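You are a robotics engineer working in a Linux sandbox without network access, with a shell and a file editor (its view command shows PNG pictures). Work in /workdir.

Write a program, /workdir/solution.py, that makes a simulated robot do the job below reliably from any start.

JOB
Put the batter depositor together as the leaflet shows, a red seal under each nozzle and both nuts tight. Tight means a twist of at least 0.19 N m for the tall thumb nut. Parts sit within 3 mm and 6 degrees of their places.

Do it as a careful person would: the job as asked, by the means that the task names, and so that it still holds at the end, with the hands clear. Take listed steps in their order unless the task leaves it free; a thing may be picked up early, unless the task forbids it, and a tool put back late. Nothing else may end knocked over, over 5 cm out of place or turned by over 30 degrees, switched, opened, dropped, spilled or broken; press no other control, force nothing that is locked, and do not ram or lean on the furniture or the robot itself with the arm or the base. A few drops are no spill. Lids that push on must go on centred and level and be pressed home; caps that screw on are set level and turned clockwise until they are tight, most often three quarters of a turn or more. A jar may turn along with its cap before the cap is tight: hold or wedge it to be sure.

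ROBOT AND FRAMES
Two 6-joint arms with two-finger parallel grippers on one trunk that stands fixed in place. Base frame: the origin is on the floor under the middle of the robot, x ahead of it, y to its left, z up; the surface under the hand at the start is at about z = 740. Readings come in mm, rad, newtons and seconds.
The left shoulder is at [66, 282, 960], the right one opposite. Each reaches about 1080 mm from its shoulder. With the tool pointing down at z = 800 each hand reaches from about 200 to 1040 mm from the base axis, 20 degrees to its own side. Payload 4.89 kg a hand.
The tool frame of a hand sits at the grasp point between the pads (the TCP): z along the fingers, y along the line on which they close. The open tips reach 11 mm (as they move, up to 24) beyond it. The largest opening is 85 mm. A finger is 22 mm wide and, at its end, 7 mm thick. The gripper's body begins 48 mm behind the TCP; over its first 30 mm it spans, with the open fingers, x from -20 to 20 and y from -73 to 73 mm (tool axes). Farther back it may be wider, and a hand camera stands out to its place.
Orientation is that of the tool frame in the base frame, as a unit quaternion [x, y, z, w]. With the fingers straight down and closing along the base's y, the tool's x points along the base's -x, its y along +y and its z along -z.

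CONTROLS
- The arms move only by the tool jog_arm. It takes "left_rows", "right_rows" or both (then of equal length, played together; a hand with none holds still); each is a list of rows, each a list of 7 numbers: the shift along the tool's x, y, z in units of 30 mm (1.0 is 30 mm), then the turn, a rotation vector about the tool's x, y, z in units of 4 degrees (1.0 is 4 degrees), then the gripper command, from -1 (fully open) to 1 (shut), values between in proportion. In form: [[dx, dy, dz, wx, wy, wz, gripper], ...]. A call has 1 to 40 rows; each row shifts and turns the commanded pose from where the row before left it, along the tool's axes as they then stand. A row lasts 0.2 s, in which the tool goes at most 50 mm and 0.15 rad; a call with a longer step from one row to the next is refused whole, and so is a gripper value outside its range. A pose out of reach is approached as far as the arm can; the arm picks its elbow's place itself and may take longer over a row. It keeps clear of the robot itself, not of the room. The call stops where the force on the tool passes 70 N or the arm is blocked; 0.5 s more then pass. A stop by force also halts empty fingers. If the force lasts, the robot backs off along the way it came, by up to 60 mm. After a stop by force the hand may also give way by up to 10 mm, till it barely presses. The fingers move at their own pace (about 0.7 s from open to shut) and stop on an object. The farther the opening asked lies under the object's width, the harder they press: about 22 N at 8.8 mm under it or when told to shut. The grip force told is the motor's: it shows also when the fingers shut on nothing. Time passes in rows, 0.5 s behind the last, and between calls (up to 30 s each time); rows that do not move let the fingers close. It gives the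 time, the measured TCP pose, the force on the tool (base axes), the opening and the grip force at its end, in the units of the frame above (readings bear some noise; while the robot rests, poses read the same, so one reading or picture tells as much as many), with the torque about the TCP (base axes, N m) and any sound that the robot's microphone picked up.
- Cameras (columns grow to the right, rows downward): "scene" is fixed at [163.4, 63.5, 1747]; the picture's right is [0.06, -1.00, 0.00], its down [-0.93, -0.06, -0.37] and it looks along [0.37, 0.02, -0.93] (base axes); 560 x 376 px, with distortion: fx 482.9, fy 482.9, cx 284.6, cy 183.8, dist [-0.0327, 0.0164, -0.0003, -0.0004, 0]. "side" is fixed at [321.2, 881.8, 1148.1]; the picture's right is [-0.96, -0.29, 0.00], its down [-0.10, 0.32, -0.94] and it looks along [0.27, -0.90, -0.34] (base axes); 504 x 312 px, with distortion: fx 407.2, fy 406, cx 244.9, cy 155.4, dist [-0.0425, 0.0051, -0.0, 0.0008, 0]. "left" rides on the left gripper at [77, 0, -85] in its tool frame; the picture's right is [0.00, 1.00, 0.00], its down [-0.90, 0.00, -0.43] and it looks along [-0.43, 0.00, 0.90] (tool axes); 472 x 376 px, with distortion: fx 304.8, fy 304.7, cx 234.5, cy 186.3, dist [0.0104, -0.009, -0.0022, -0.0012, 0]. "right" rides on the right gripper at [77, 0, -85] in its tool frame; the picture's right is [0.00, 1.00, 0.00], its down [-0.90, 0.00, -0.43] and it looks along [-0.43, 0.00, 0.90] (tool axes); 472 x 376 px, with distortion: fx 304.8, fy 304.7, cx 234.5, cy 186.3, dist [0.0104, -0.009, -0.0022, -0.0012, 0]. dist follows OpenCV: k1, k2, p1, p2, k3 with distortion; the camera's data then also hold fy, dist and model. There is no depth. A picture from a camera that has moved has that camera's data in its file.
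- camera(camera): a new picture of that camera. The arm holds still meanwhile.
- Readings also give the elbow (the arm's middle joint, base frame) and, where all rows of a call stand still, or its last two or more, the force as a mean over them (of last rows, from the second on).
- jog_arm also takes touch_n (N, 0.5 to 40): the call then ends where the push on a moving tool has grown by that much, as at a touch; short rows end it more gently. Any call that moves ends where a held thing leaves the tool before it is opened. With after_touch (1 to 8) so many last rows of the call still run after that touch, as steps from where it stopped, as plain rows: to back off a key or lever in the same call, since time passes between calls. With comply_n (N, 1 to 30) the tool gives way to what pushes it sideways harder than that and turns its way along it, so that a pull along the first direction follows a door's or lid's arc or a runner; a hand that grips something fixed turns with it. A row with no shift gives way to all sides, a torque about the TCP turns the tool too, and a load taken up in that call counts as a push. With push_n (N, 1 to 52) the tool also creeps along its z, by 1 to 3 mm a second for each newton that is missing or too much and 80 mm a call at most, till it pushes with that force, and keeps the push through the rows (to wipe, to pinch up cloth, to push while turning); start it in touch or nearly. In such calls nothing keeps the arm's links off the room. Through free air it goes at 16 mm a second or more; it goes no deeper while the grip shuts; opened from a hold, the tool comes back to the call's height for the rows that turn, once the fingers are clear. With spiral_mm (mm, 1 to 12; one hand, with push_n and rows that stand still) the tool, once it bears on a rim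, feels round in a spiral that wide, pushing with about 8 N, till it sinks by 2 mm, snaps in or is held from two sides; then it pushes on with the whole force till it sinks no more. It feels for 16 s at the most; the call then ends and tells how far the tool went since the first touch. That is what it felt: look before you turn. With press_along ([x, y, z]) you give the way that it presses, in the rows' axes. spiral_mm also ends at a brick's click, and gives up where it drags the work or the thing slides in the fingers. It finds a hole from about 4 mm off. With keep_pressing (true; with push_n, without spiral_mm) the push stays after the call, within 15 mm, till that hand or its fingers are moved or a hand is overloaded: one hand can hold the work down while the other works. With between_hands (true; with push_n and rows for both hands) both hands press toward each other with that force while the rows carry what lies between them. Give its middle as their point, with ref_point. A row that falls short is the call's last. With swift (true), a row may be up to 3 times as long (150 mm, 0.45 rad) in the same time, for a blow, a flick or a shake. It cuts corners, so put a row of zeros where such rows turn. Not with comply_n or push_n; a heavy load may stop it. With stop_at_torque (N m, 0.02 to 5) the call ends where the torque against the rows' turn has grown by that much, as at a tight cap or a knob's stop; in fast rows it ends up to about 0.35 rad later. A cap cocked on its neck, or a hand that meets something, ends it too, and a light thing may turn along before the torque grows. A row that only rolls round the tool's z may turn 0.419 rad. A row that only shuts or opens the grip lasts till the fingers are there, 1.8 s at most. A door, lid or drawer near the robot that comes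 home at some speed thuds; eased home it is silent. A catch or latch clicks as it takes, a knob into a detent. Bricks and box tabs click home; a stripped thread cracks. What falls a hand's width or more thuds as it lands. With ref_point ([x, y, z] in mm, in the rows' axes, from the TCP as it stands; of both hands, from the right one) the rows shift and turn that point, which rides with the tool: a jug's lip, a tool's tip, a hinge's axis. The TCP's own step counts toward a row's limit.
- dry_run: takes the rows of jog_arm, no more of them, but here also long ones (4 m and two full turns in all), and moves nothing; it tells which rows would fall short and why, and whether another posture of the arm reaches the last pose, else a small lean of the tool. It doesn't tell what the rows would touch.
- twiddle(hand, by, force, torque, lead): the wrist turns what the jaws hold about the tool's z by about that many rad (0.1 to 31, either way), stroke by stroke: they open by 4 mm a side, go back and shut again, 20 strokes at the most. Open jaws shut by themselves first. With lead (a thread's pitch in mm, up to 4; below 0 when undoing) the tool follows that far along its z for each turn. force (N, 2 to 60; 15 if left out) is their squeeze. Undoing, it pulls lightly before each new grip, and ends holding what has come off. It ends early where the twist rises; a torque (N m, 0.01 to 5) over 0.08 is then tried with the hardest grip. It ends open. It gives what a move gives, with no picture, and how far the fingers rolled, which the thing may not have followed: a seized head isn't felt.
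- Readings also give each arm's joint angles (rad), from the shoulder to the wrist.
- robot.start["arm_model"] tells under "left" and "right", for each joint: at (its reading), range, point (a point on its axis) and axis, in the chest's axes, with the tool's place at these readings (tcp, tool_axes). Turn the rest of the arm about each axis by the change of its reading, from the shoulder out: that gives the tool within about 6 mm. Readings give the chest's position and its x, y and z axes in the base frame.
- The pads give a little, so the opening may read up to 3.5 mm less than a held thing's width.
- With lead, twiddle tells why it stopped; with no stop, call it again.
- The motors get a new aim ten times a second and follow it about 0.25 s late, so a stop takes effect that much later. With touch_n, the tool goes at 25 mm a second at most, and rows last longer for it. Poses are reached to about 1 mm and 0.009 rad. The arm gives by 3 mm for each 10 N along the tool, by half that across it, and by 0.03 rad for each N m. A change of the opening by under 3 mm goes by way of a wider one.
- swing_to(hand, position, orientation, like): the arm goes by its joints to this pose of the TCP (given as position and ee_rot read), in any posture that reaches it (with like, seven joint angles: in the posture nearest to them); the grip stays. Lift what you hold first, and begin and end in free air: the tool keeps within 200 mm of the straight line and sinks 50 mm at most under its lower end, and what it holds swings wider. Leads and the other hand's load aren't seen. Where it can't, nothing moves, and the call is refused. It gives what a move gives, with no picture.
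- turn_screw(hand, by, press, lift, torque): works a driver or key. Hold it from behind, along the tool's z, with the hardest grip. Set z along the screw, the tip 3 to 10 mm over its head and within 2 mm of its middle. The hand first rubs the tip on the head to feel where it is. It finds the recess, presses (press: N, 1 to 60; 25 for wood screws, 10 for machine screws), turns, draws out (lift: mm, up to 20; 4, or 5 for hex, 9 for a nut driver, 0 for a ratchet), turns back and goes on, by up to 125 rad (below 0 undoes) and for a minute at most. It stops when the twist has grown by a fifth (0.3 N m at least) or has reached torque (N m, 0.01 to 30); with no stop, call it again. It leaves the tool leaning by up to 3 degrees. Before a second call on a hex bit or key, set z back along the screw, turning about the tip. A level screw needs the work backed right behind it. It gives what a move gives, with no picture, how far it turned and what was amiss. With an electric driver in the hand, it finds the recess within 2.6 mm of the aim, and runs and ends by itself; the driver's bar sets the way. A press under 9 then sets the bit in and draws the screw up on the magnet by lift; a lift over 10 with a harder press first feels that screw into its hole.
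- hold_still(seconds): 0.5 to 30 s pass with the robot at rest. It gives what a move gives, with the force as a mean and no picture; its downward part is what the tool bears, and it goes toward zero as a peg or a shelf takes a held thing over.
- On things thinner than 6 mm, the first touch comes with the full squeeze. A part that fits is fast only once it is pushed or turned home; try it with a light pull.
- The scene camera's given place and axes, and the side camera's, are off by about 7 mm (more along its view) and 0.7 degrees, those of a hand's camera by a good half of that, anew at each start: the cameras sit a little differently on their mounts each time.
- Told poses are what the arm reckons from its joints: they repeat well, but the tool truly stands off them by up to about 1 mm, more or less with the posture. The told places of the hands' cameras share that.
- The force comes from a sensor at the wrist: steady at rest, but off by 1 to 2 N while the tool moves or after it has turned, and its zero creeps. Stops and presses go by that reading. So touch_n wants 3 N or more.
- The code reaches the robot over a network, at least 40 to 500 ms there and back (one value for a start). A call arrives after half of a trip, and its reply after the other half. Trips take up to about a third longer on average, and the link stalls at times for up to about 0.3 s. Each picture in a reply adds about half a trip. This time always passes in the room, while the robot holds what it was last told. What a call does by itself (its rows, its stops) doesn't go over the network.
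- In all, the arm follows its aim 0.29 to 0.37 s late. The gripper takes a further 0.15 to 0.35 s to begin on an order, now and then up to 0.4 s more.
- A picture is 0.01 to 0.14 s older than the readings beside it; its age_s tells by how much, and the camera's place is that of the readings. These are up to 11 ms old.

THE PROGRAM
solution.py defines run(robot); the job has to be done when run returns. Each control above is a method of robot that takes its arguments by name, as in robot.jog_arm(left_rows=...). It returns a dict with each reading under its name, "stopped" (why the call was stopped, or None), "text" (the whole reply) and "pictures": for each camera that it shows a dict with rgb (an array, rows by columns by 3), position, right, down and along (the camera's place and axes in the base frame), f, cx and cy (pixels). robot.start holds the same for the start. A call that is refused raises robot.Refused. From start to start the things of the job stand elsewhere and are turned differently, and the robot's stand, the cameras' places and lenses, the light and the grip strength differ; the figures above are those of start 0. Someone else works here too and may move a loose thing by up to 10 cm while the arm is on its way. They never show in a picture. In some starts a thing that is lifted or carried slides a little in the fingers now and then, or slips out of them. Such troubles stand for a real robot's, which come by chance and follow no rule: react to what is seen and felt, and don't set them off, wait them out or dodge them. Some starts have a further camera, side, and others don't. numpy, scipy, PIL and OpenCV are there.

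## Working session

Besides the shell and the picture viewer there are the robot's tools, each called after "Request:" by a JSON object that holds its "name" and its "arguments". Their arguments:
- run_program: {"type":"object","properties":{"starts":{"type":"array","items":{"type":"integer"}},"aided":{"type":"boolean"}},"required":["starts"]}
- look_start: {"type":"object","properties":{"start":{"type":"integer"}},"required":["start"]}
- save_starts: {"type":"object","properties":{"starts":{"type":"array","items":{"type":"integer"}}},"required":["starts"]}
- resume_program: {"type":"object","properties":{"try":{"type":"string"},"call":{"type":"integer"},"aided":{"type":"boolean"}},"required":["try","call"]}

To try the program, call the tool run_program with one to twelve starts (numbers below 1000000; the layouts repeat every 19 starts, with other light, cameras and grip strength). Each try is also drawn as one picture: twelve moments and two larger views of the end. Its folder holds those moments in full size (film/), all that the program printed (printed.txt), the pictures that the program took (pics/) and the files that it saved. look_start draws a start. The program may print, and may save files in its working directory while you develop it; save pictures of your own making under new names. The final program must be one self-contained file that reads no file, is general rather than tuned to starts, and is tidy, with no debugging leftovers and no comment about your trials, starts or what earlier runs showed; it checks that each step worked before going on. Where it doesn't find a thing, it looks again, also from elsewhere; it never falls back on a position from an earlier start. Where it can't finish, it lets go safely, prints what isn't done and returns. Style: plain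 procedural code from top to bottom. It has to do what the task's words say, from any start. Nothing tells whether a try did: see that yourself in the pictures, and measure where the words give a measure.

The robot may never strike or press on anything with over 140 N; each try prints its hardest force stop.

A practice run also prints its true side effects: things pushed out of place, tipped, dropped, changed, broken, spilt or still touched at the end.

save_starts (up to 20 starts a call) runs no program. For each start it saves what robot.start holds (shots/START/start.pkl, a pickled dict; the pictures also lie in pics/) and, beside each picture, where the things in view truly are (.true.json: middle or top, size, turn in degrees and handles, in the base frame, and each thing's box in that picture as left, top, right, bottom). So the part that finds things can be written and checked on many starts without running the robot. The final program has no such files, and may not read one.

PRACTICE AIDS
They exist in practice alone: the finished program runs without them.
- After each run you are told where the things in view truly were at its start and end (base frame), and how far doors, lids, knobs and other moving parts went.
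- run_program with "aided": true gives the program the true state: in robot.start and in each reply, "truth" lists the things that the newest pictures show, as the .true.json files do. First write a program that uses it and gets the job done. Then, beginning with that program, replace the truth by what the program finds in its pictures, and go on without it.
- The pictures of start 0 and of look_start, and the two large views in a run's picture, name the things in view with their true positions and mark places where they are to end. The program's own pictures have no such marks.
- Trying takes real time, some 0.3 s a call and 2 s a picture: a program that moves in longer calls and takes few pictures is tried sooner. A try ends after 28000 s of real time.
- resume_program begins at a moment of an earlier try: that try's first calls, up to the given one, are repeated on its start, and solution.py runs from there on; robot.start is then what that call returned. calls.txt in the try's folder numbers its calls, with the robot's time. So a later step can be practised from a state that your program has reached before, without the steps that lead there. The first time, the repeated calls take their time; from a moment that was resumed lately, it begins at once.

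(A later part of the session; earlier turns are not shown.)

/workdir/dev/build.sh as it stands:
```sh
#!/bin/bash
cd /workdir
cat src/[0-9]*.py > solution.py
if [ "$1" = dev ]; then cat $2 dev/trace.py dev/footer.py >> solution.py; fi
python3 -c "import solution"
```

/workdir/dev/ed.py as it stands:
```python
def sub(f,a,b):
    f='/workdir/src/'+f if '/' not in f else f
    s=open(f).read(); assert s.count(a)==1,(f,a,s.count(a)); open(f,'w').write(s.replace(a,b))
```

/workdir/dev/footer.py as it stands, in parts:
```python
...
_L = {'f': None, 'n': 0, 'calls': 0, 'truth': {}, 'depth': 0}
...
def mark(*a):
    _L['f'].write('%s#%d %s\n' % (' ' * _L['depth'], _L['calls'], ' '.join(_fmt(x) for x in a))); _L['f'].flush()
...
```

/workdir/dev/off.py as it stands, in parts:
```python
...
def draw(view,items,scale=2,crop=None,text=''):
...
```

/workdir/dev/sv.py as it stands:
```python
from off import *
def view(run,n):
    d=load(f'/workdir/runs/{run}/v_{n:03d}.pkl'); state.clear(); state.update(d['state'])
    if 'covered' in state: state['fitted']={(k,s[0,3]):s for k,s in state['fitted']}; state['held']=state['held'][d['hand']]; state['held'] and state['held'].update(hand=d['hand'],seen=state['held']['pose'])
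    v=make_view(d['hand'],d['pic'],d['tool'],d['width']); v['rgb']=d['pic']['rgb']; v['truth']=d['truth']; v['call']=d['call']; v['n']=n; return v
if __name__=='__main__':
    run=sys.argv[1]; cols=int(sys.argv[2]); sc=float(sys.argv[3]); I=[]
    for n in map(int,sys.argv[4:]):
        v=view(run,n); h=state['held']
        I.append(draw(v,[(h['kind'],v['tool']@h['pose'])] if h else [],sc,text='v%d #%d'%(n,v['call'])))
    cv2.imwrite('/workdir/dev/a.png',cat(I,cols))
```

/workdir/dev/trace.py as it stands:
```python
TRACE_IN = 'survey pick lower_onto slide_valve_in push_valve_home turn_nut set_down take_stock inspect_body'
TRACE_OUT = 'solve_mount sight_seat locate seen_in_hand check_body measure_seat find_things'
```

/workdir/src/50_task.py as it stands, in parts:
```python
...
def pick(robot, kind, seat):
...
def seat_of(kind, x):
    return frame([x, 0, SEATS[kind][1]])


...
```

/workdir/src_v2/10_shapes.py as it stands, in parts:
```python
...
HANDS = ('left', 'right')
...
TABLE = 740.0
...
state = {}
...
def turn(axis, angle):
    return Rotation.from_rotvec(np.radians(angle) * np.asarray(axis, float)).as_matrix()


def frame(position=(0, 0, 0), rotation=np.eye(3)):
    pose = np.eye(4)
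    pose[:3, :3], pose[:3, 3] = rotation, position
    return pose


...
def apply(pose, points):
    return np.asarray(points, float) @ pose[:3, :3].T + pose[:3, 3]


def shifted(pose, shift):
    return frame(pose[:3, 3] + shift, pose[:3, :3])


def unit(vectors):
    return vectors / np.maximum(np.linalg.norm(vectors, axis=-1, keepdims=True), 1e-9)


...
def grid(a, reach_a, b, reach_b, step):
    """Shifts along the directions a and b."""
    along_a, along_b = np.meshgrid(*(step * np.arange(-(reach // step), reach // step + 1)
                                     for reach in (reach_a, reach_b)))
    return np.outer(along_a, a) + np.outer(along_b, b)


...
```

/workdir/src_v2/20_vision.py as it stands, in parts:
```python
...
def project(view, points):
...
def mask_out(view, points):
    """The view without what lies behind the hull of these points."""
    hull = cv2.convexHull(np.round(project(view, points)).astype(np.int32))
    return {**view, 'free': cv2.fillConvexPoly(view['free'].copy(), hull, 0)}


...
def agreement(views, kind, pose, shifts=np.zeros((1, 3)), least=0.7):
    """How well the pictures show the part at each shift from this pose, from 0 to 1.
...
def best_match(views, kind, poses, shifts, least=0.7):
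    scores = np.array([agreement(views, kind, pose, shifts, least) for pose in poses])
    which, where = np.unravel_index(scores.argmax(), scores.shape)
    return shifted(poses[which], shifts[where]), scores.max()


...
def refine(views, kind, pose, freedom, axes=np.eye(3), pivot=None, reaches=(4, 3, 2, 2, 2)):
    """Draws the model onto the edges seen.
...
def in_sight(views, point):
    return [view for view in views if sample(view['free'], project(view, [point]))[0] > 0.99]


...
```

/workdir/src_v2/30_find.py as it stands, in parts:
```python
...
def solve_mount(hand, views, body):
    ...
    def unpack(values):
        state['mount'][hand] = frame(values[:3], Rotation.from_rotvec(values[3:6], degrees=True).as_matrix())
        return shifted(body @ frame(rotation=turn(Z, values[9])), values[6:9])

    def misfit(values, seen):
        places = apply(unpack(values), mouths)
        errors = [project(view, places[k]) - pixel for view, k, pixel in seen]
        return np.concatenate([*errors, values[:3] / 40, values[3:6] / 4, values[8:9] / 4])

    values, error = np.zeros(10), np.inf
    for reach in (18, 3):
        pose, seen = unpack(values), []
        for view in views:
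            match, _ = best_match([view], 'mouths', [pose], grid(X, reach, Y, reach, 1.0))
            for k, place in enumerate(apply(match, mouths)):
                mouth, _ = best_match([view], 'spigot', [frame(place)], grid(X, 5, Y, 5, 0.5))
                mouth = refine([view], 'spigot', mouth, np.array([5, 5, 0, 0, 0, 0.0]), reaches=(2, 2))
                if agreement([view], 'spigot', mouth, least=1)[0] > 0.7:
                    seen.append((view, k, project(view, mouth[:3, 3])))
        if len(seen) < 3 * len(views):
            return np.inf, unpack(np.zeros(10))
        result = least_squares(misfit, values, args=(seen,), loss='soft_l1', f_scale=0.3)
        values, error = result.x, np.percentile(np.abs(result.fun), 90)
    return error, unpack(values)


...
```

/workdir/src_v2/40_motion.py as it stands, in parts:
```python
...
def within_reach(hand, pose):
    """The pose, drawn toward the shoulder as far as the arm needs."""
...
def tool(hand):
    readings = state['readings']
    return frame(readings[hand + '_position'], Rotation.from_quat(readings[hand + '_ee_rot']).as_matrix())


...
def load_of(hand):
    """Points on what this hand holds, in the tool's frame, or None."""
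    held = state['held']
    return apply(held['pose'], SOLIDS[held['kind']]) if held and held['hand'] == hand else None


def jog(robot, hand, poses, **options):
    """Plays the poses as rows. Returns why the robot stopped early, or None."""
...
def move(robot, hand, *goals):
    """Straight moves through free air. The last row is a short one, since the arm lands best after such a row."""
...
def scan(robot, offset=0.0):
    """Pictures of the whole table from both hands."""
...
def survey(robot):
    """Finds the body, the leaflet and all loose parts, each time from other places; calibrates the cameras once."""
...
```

```bash
cd /workdir/runs && for s in 23 24 30 32 33; do echo == $s; grep -B4 -A12 -m1 "grip on the" 016_start$s/log.txt | grep -v "take_stock\|survey\|Runtime" | awk 'NR<6||/TRUTH/' | cut -c1-250; done; echo; grep "^ *#\(17[3-9]\|18[0-2]\|19[0-9]\|20[0-6]\|24[7-9]\|25[0-9]\) " 016_start21/log.txt | cut -c1-190 | grep -v check_body
```

```text
== 23
 #192 +  r 8 {'touch_n': 6} <640.9 -213.9 770.5 y120.1 z(-4.0 6.7)v> F [-0.1, -0.1, 0.2] T [0.01, -0.02, 0.0] w 37.5 0.1 t 418.4 
 #193 ~  r 2  <641.1 -214.1 770.4 y120.1 z(-4.0 7.1)v> F [0.3, 0.3, 0.0] T [-0.03, 0.03, 0.01] w 23.5 31.3 t 420.0 
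#193 > lower_onto  <-63.0 0.0 80.0 y-120.1 z(0.0 0.0)>
 #194 +  r 17  <632.4 -171.1 925.3 y107.3 z(-2.6 7.3)v> F [-0.1, -0.7, -0.6] T [0.09, 0.0, -0.01] w 0.0 24.8 t 423.0 heard: thud | stopped in row 12 (right hand): the held thing left the tool
 #195 + hold_still r 0 {'seconds': 1.0} <632.3 -171.9 925.8 y107.6 z(-2.6 7.3)v> F [0.3, 0.1, -0.1] T [-0.01, 0.03, -0.01] w 0.0 24.8 t 424.5 
  #199 TRUTH steel nozzle [754.0, -187.0, 751.0] 70.00 tilt 109
== 24
 #170 +  l 8 {'touch_n': 6} <875.0 48.1 770.2 y-59.8 z(0.1 -0.3)v> F [0.2, 0.4, -0.2] T [-0.06, 0.02, 0.01] w 38.1 0.1 t 400.7 
 #171 ~  l 2  <875.0 47.9 770.5 y-59.7 z(0.2 0.1)v> F [0.0, 0.2, 0.4] T [-0.04, -0.03, 0.0] w 23.2 26.4 t 402.4 
#171 > lower_onto  <21.0 0.0 80.0 y-120.3 z(0.0 0.0)>
 #172 +  l 16  <861.8 52.5 912.2 y-59.8 z(0.5 0.1)v> F [0.3, 0.5, -0.1] T [-0.08, 0.04, 0.0] w 0.0 22.2 t 404.7 stopped in row 8 (left hand): the held thing left the tool
 #173 + hold_still r 0 {'seconds': 1.0} <377.7 -497.6 1070.2 y0.0 z(0.1 -0.3)v> F [-0.7, -0.6, 0.0] T [0.02, -0.18, -0.05] w 35.6 0.2 t 406.4 
  #176 TRUTH steel nozzle [914.0, 101.0, 751.0] 179.00 tilt 108
== 30
 #194 +  r 9 {'touch_n': 6} <963.2 -375.2 769.9 y59.9 z(4.0 6.7)v> F [0.1, -0.4, 0.0] T [0.05, 0.02, 0.0] w 37.6 0.0 t 459.8 
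 #195 ~  r 2  <963.3 -375.2 770.0 y59.9 z(4.0 6.7)v> F [0.4, -0.2, 0.2] T [0.04, 0.05, 0.01] w 23.6 40.8 t 461.5 
#195 > lower_onto  <-63.0 0.0 80.0 y-59.9 z(0.0 0.0)>
 #196 +  r 20  <928.4 -314.6 922.0 y70.8 z(2.4 6.7)v> F [0.5, -0.9, -1.6] T [0.07, 0.05, -0.01] w 0.0 33.5 t 464.6 heard: thud | stopped in row 12 (right hand): the held thing left the tool
 #197 + hold_still r 0 {'seconds': 1.0} <928.4 -314.7 924.9 y70.7 z(2.5 6.8)v> F [0.1, 0.3, 0.0] T [-0.05, 0.02, 0.01] w 0.0 32.7 t 466.4 
  #201 TRUTH steel nozzle [1002.0, -254.0, 754.0] 69.00 tilt 109
== 32
 #193 +  r 8 {'touch_n': 6} <435.6 -67.5 770.2 y59.9 z(-0.4 0.2)v> F [0.2, 0.5, 0.1] T [-0.09, 0.04, 0.01] w 37.2 0.0 t 417.3 
 #194 ~  r 2  <435.7 -67.5 770.2 y59.9 z(-0.4 0.2)v> F [0.2, 0.3, 0.0] T [-0.06, 0.04, 0.01] w 23.2 35.4 t 419.0 
#194 > lower_onto  <-63.0 0.0 80.0 y-59.9 z(0.0 0.0)>
 #195 +  r 21  <477.6 -58.5 925.5 y63.9 z(0.0 0.0)v> F [0.1, 0.2, -0.1] T [-0.04, 0.0, -0.01] w 0.0 26.4 t 421.8 heard: thud | stopped in row 11 (right hand): the held thing left the tool
 #196 + hold_still r 0 {'seconds': 1.0} <477.0 -58.7 925.4 y63.9 z(-0.1 -0.1)v> F [0.1, 0.3, -0.2] T [-0.06, 0.01, 0.01] w 0.0 25.8 t 423.3 
  #200 TRUTH steel nozzle [431.0, -73.0, 759.0] 94.00 tilt 0
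== 33
 #223 +  r 8 {'touch_n': 6} <775.7 -279.5 776.2 y59.6 z(-0.2 -0.1)v> F [-0.4, 0.0, 0.3] T [0.01, -0.06, 0.0] w 39.9 0.1 t 523.7 
 #224 ~  r 2  <775.9 -280.4 776.6 y59.6 z(-0.1 -0.1)v> F [-0.5, 0.3, 0.2] T [-0.03, -0.08, 0.0] w 25.5 33.4 t 525.4 
#224 > lower_onto  <-110.0 0.0 98.0 y-58.7 z(0.0 0.0)>
 #225 +  r 20  <761.7 -233.7 923.5 y64.7 z(-0.2 -0.1)v> F [0.3, -1.6, -1.5] T [0.16, 0.03, -0.02] w 0.0 26.4 t 528.4 heard: thud | stopped in row 12 (right hand): the held thing left the tool
 #226 + hold_still r 0 {'seconds': 1.0} <761.2 -233.7 925.4 y64.5 z(0.0 -0.3)v> F [0.1, -0.1, -0.3] T [0.02, -0.01, -0.01] w 0.0 25.9 t 530.2 
  #230 TRUTH tall thumb nut [673.0, -222.0, 752.0] 102.00 tilt 74

 #173 ~  r 2  <523.8 -126.3 805.3 y60.0 z(0.4 -0.2)v> F [-1.4, -0.6, 0.8] T [0.06, -0.16, 0.04] w 38.1 0.0 t 435.3 
 #174 +  r 8 {'touch_n': 6} <525.1 -127.1 769.7 y60.0 z(-0.2 0.1)v> F [0.8, -0.2, 0.7] T [0.01, 0.1, 0.0] w 38.1 0.2 t 437.9 
 #175 ~  r 2  <525.1 -127.1 769.8 y60.0 z(-0.2 0.1)v> F [1.2, -0.1, 0.9] T [-0.01, 0.15, 0.0] w 23.7 26.7 t 439.8 
#175 > lower_onto  <21.0 0.0 80.0 y-60.0 z(0.0 0.0)>
 #176 ~  r 22  <776.6 82.8 898.9 y98.9 z(0.0 -0.0)v> F [1.6, -0.2, 0.1] T [0.07, 0.17, -0.04] w 23.7 26.2 t 445.3 
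 #177 TRUTH steel nozzle [777.0, 82.0, 878.0] 101.00 tilt 1
 #177 seen_in_hand v52 -> <0.8 -0.5 36.5 y60.0 z(1.3 0.0)v>
 #177 sight_seat  <21.0 0.0 80.0 y-60.0 z(0.0 0.0)> [0 0 50] -> <776.1 83.8 856.5 y98.9 z(0.2 -1.3)v>
 #178 ~  r 3  <776.5 84.1 870.6 y98.8 z(0.4 -1.4)v> F [1.9, 0.2, 0.3] T [-0.01, 0.21, -0.02] w 23.7 26.7 t 447.5 
 #179 +  r 7 {'touch_n': 5} <776.0 83.3 860.1 y98.8 z(0.4 -1.4)v> F [-0.2, -1.0, 0.9] T [0.09, -0.06, 0.02] w 23.7 27.1 t 449.8 stopped in row 7 (right hand): TOUCH
 #180 +  r 3 {'push_n': 8, 'spiral_mm': 3.5} <775.4 82.0 859.8 y98.4 z(1.0 -0.9)v> F [6.9, 0.4, 5.1] T [0.02, -0.36, 0.01] w 23.1 26.3 t 467.4 the right tool went since the first touch: [-0.
 #181 +  r 3 {'push_n': 8, 'spiral_mm': 5.6000000000000005} <776.4 83.7 861.9 y102.8 z(-0.9 -2.4)v> F [0.6, -6.6, 9.2] T [0.01, 0.01, 0.01] w 21.9 27.1 t 484.6 the right tool went since the 
 #182 ~  r 2  <775.8 85.6 879.7 y102.9 z(-1.3 -2.3)v> F [0.3, -0.4, -1.6] T [0.05, 0.05, -0.02] w 21.6 26.2 t 486.0 
 #182 ! lower_onto RuntimeError('the nozzle does not go onto its seat')
#182 > take_stock  nozzle
 #190 ~  r 20  <775.9 83.4 906.4 y99.2 z(0.3 -1.6)v> F [0.9, -0.6, -0.3] T [0.11, 0.11, 0.03] w 21.3 26.6 t 506.6 
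 #191 TRUTH steel nozzle [776.0, 82.0, 883.0] 101.00 tilt 5
 #191 seen_in_hand v56 -> <1.9 -0.5 39.9 y60.0 z(-1.3 0.0)v>
 #191 sight_seat  <21.0 0.0 80.0 y-60.0 z(0.0 0.0)> [0 0 50] -> <776.0 82.8 860.1 y99.0 z(-0.2 1.3)v>
 #192 ~  r 3  <775.9 82.7 873.7 y99.1 z(-0.2 1.4)v> F [0.3, -0.4, -1.2] T [0.09, 0.05, 0.0] w 21.3 27.3 t 508.7 
 #193 +  r 7 {'touch_n': 5} <776.2 82.2 863.5 y99.1 z(-0.3 1.3)v> F [0.7, -0.2, 0.1] T [-0.11, -0.03, -0.01] w 21.3 26.5 t 511.0 stopped in row 7 (right hand): TOUCH
 #194 +  r 3 {'push_n': 8, 'spiral_mm': 3.5} <775.9 80.1 863.8 y99.1 z(-0.0 2.1)v> F [0.7, -0.1, 0.3] T [0.0, -0.03, 0.0] w 21.3 26.9 t 517.6 the right tool went since the first touch: [0.0,
 #195 +  r 3 {'push_n': 8, 'spiral_mm': 5.6000000000000005} <775.1 80.3 865.1 y98.7 z(0.9 2.3)v> F [9.3, 2.0, 6.6] T [0.04, -0.25, -0.05] w 20.1 26.6 t 535.2 the right tool went since the fi
 #196 ~  r 2  <771.5 80.3 882.6 y98.6 z(-0.1 2.0)v> F [-0.6, -0.2, -1.2] T [0.03, -0.08, -0.01] w 16.8 25.8 t 536.6 
 #196 ! lower_onto RuntimeError('the nozzle does not go onto its seat')
#196 > take_stock  nozzle
 #197 + hold_still r 0 {'seconds': 1.0} <771.5 80.1 882.9 y98.6 z(0.0 2.0)v> F [-0.6, -0.1, -1.0] T [0.01, -0.07, -0.01] w 16.8 26.5 t 538.4 
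 #197 > inspect_body 
  #198 ~  r 23  <751.8 -9.0 984.6 y8.8 z(-3.7 24.0)v> F [-2.1, -1.1, -0.8] T [0.04, -0.15, -0.1] w 16.8 27.2 t 544.1 
  #199 TRUTH stop pin [758.0, 197.0, 801.0] 63.00 tilt 0
  #199 TRUTH red seal [776.0, 82.0, 816.0] -171.00 tilt 0
  #199 TRUTH steel nozzle [750.0, 3.0, 957.0] 18.00 tilt 24
  #200 ~  r 10  <701.1 48.2 982.8 y9.6 z(14.9 2.3)v> F [-2.1, -0.2, -1.4] T [-0.12, -0.18, 0.06] w 16.8 26.7 t 547.7 
  #201 TRUTH steel nozzle [709.0, 49.0, 953.0] 19.00 tilt 14
  #202 ~  r 10  <686.2 87.8 984.9 y8.6 z(3.5 -23.5)v> F [-1.1, 1.0, 0.1] T [-0.23, -0.02, 0.14] w 16.8 26.9 t 551.3 
  #203 TRUTH steel nozzle [688.0, 75.0, 957.0] 17.00 tilt 24
 #203 < inspect_body [v57 v58 v59]
#203 > set_down 
 #204 ~  r 24  <453.7 -1.6 805.1 y90.2 z(-0.1 1.1)v> F [-1.1, 0.2, -1.0] T [-0.04, -0.15, -0.02] w 16.8 26.8 t 560.9 
 #205 +  r 14 {'touch_n': 4} <454.7 -1.1 789.7 y90.2 z(0.1 1.5)v> F [1.1, -1.1, 0.6] T [0.15, 0.16, 0.03] w 16.8 26.8 t 563.5 stopped in row 9 (right hand): TOUCH
 #206 ~  r 2  <453.7 -1.5 789.7 y90.2 z(0.1 1.5)v> F [0.8, -0.5, 0.1] T [0.06, 0.12, 0.01] w 35.7 0.2 t 565.3 
 #247 ~  r 2  <638.0 -215.5 805.5 y59.9 z(0.2 -0.0)v> F [0.3, -0.5, 1.1] T [0.06, 0.06, 0.04] w 37.2 0.0 t 671.8 
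 #248 +  r 9 {'touch_n': 6} <640.4 -214.9 769.5 y59.9 z(-0.5 -0.1)v> F [0.2, -0.3, 0.2] T [0.01, 0.04, 0.0] w 37.2 0.1 t 674.7 
 #249 ~  r 2  <640.3 -214.9 769.5 y59.9 z(-0.5 -0.1)v> F [0.1, -0.3, -0.2] T [0.01, 0.02, 0.02] w 23.1 27.1 t 676.8 
#249 > lower_onto  <21.0 0.0 80.0 y-59.9 z(0.0 0.0)>
 #250 ~  r 22  <775.1 82.3 899.8 y98.8 z(0.3 -0.2)v> F [0.2, 0.2, -0.7] T [0.0, 0.0, -0.04] w 23.1 27.2 t 682.2 
 #251 TRUTH steel nozzle [775.0, 81.0, 887.0] -158.00 tilt 0
 #251 seen_in_hand v76 -> <-0.9 -0.3 35.4 y59.9 z(-1.5 0.0)v>
 #251 sight_seat  <21.0 0.0 80.0 y-59.9 z(0.0 0.0)> [0 0 50] -> <776.5 80.2 855.5 y98.9 z(-0.2 1.5)v>
 #252 ~  r 3  <776.7 80.5 868.9 y98.9 z(-0.2 1.4)v> F [0.7, 0.1, -0.6] T [0.01, 0.09, -0.03] w 23.1 26.1 t 684.5 
 #253 +  r 7 {'touch_n': 5} <776.5 81.4 852.4 y98.9 z(-0.2 1.5)v> F [-1.5, 2.5, 0.7] T [0.05, -0.06, 0.02] w 23.1 27.1 t 686.9 
 #254 ~  r 2  <776.8 80.4 882.1 y98.9 z(-0.2 1.4)v> F [0.6, 0.4, -1.1] T [-0.05, 0.1, -0.01] w 23.1 27.0 t 688.4 
 #254 ! lower_onto RuntimeError('the nozzle does not go onto its seat')
#254 > set_down 
 #255 +  r 21  <581.3 -34.0 800.5 y90.0 z(0.2 1.5)v> F [-1.1, 0.9, -0.7] T [-0.14, -0.17, 0.01] w 0.0 19.6 t 696.8 stopped in row 21 (right hand): the held thing left the tool
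 #255 ! set_down RuntimeError('the grip on the nozzle is lost')
#255 cpu 56.15
```

```bash
cd /workdir/dev && cat > t11.py <<'E'
from sv import *
I=[]
for run,c in (('016_start23',(754,-187,751)),('016_start24',(914,101,751)),('016_start30',(1002,-254,754)),('016_start33',(673,-222,752))):
    N=len(glob.glob(f'/workdir/runs/{run}/v_*.pkl')); V=[view(run,n) for n in range(N-17,N)]
    V=sorted(in_sight(V,np.array(c,float)),key=lambda v:np.linalg.norm(v['told'][:3,3]-c))[:6]
    for v in V:
        p=project(v,np.array([c],float))[0]
        im=cv2.resize(cv2.getRectSubPix(v['rgb'][...,::-1].copy(),(100,100),tuple(map(float,p))),None,fx=2,fy=2,interpolation=cv2.INTER_CUBIC)[::-1,::-1].copy()
        cv2.putText(im,run[-2:]+' v%d'%v['n'],(3,12),0,.42,(0,255,255)); I.append(im)
    I+=[I[-1]*0]*(6-len(V))
cv2.imwrite('a.png',cat(I,6))
E
python3 t11.py
```

```text
(no output)
```

View /workdir/dev/a.png

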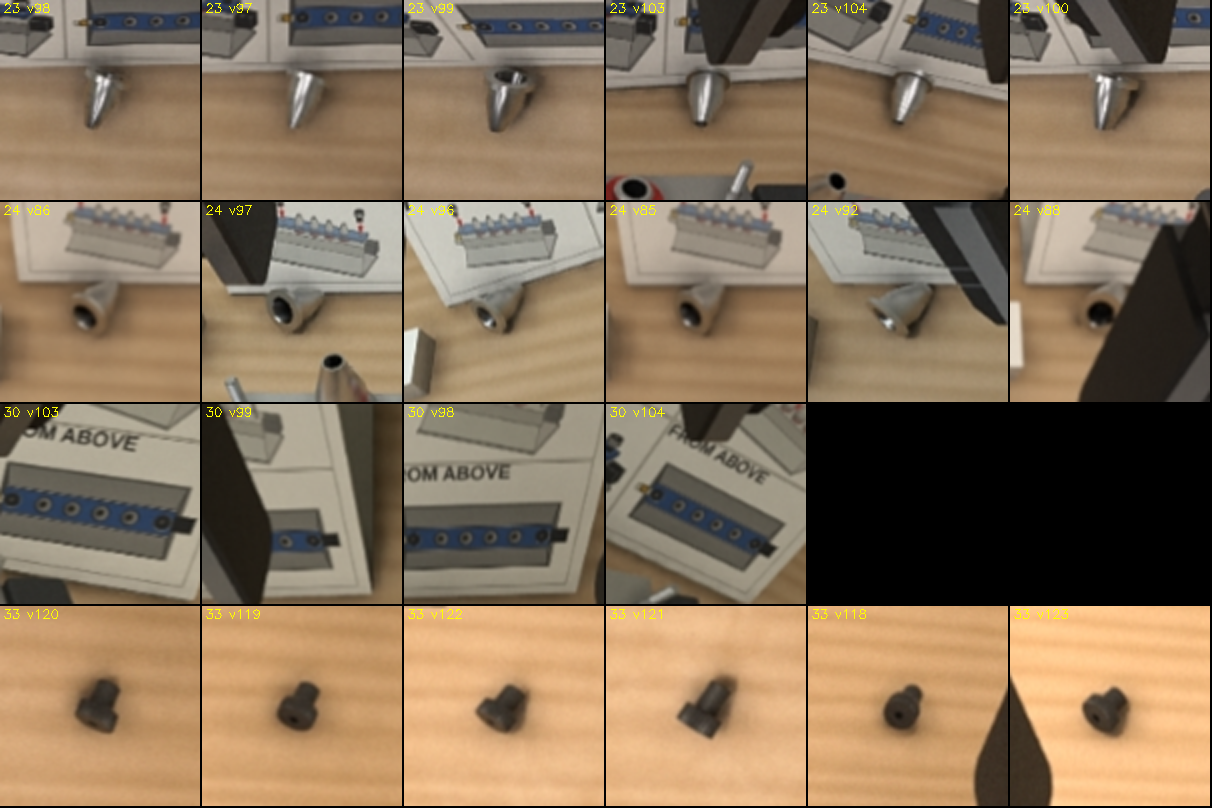

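View /workdir/runs/016_start30/film.png

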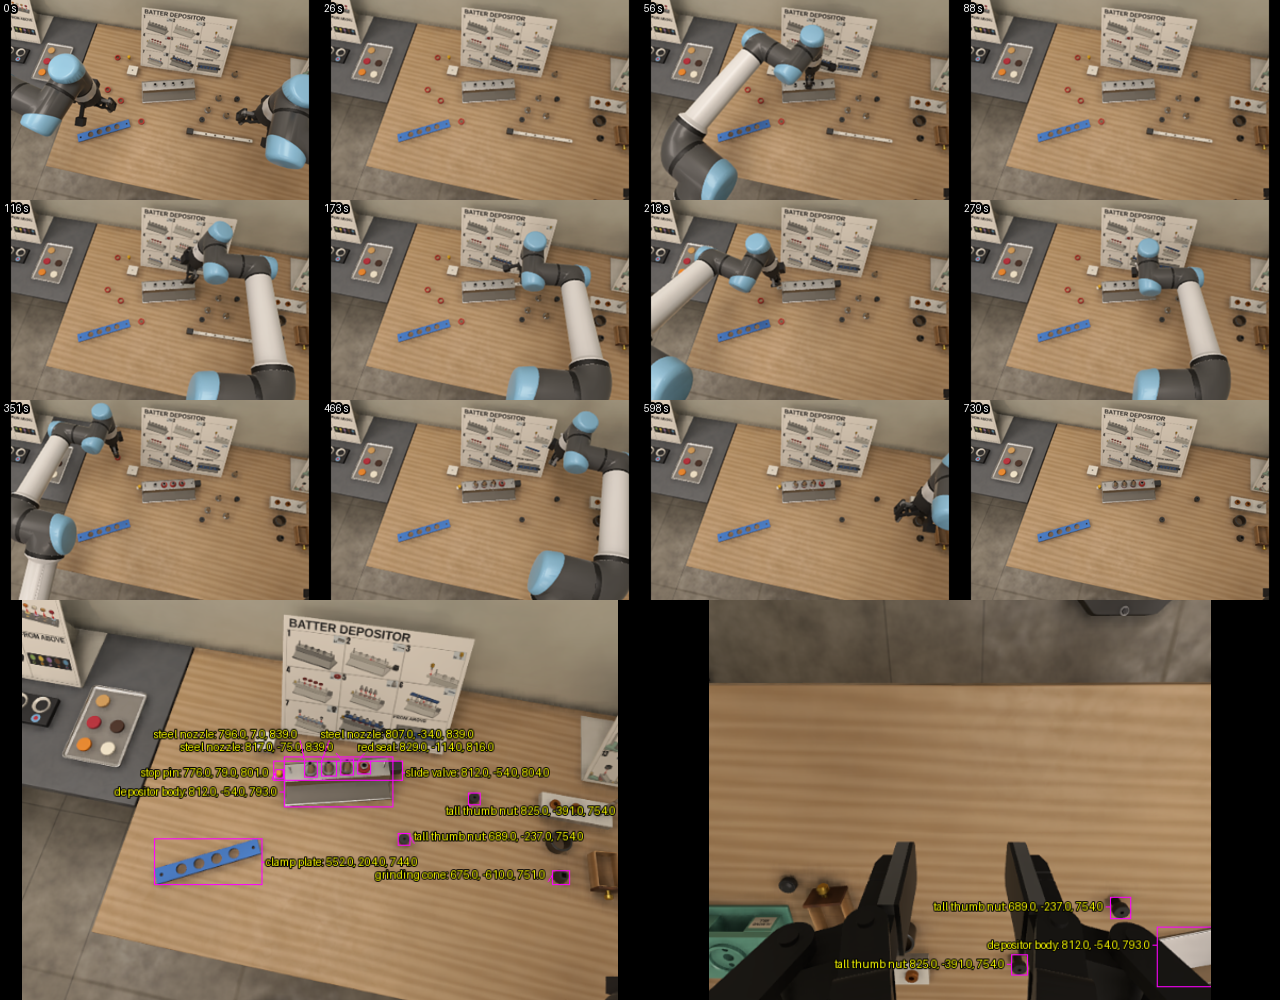

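```bash
cd /workdir/dev && cat > t11.py <<'E'
from sv import *
I=[]
for run,n in (('016_start25',80),('016_start32',83),('016_start26',83)):
    v=view(run,n); h=state['held']; v=mask_out(v,apply(v['tool'],load_of(h['hand'])))
    b=state['body']; I.append(draw(v,[('mouths',b)],1,text='%s %.2f'%(run,agreement([v],'mouths',b,least=.25)[0])))
for n in range(20,28):
    v=view('016_start27',n); b=state['body']; m,s=best_match([v],'mouths',[b],grid(X,18,Y,18,1.)); print(n,(m-b)[:3,3],s)
    if n in (20,21,25): I.append(draw(v,[('mouths',b)],1))
cv2.imwrite('a.png',cat(I,3))
E
python3 t11.py; grep solve_mount ../runs/016_start27/log.txt
```

```text
20 [-2.  3.  0.] 0.4296623916337811
21 [-7. -3.  0.] 0.4010270450835369
22 [-8.  1.  0.] 0.427311873908596
23 [-6. -2.  0.] 0.4569702192234873
24 [-6. -2.  0.] 0.7331423982741647
25 [-4. -3.  0.] 0.5384108160824781
26 [ 0. 10.  0.] 0.4364440941859959
27 [ 0. 18.  0.] 0.44129514886781235
  #44 solve_mount left [v12 v13 v14 v15 v16 v17 v18 v19] <638.4 -106.4 740.0 y89.0 z(0.0 0.0)> -> [0.17 <645.0 -97.9 740.1 y89.0 z(0.0 0.0)>]
  #61 solve_mount right [v20 v21 v22 v23 v24 v25 v26 v27] <645.0 -97.9 740.1 y89.0 z(0.0 0.0)> -> [inf <645.0 -97.9 740.1 y89.0 z(0.0 0.0)>]
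  #104 solve_mount right [v40 v41 v42 v43 v44 v45 v46 v47] <645.0 -97.9 740.1 y89.0 z(0.0 0.0)> -> [0.25 <643.8 -98.8 739.9 y88.9 z(0.0 0.0)>]
```

View /workdir/dev/a.png

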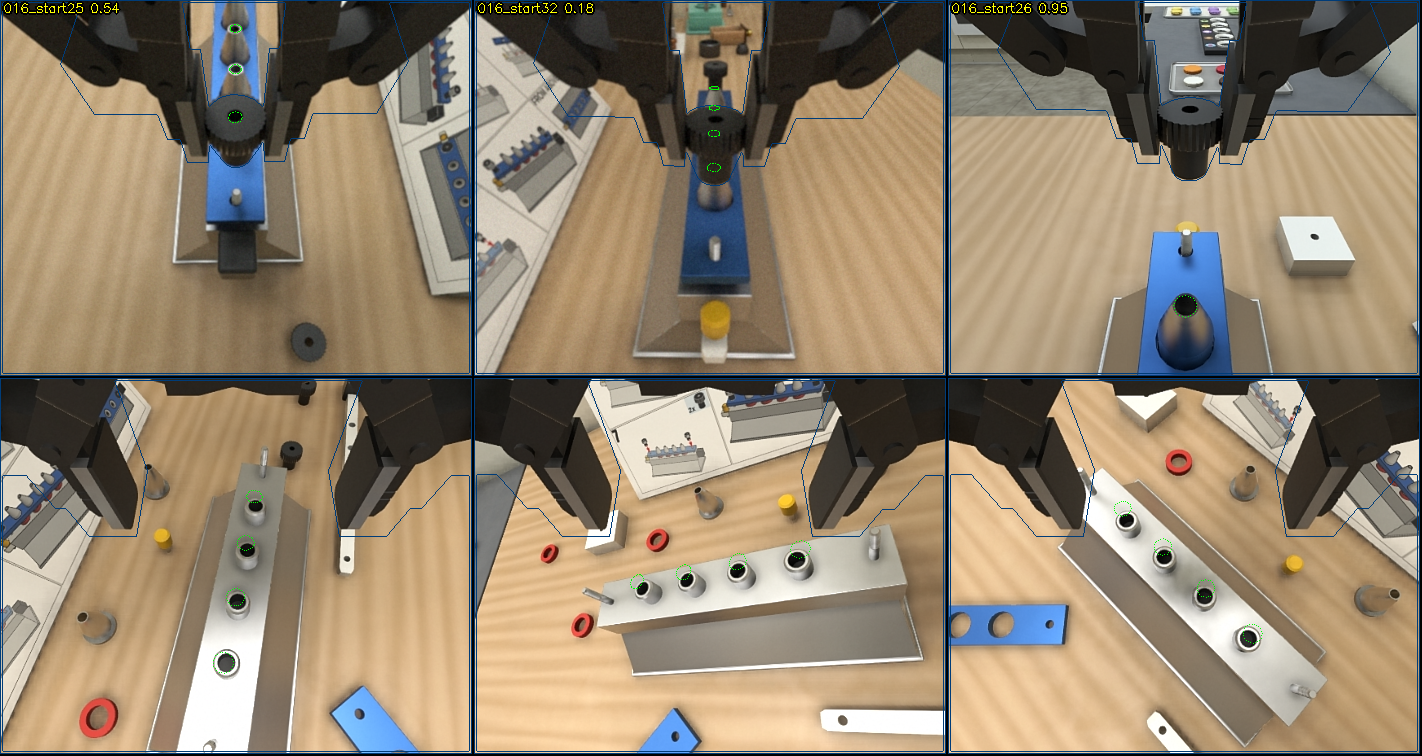

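```bash
cd /workdir/dev && python3 - <<'E'
from ed import sub
sub('30_find.py',"""            match, _ = best_match([view], 'mouths', [pose], grid(X, reach, Y, reach, 1.0))
""","""            match, _ = best_match([view], 'mouths', near, grid(X, reach, Y, reach, 1.0))
""")
sub('30_find.py',"""        pose, seen = unpack(values), []
""","""        pose, seen = unpack(values), []
        near = [pose @ frame(up * Z, turn(Z, yaw)) for up in (-7, 0, 7) for yaw in (-1.5, 0, 1.5)]
""")
sub('30_find.py',"""                mouth, _ = best_match([view], 'spigot', [frame(place)], grid(X, 5, Y, 5, 0.5))
                mouth = refine([view], 'spigot', mouth, np.array([5, 5, 0, 0, 0, 0.0]), reaches=(2, 2))
                if agreement([view], 'spigot', mouth, least=1)[0] > 0.7:
                    seen.append((view, k, project(view, mouth[:3, 3])))
""","""                hole, _ = best_match([view], 'spigot', [frame(place)], grid(X, 5, Y, 5, 0.5))
                hole = refine([view], 'spigot', hole, np.array([5, 5, 0, 0, 0, 0.0]), reaches=(2, 2))
                if agreement([view], 'spigot', hole, least=1)[0] > 0.7:
                    seen.append((view, k, project(view, hole[:3, 3])))
""")
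E
cat > x6.py <<'E'


def scatter(robot, kinds):
    state.update(readings=dict(robot.start), mount={hand: np.eye(4) for hand in HANDS}, calibrated={},
                 wood={hand: [] for hand in HANDS}, asked={hand: 85 for hand in HANDS}, held=None, body=None,
                 leaflet=None, things=[], missed=[], fitted={}, done=set(), surveys=0, unsure=True)
    survey(robot)
    for kind in kinds:
        try:
            pick(robot, kind, seat_of(kind, 0))
        except RuntimeError:
            continue
        hand, w = state['held']['hand'], state['held']['width']
        top = within_reach(hand, shifted(tool(hand), Z * (TABLE + 150 - tool(hand)[2, 3])))
        way = unit((state['body'][:3, 3] - top[:3, 3]) * [1, 1, 0])
        try:
            move(robot, hand, top)
        except RuntimeError:
            pass
        state['held'] = None
        state['asked'][hand] = w + 20
        jog(robot, hand, [shifted(top, way * 14 * k) @ frame(rotation=turn([.5, .5, .7], 3 * k)) for k in range(1, 6)])


def experiment(robot):
    scatter(robot, 'valve plate pin seal seal nozzle nozzle nozzle nut nut'.split())
    mark('SCANS', _L['n'])
    scan(robot, 45)
    scan(robot, -45)
E
cd .. && dev/build.sh dev dev/x6.py
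```

```text
(no output)
```

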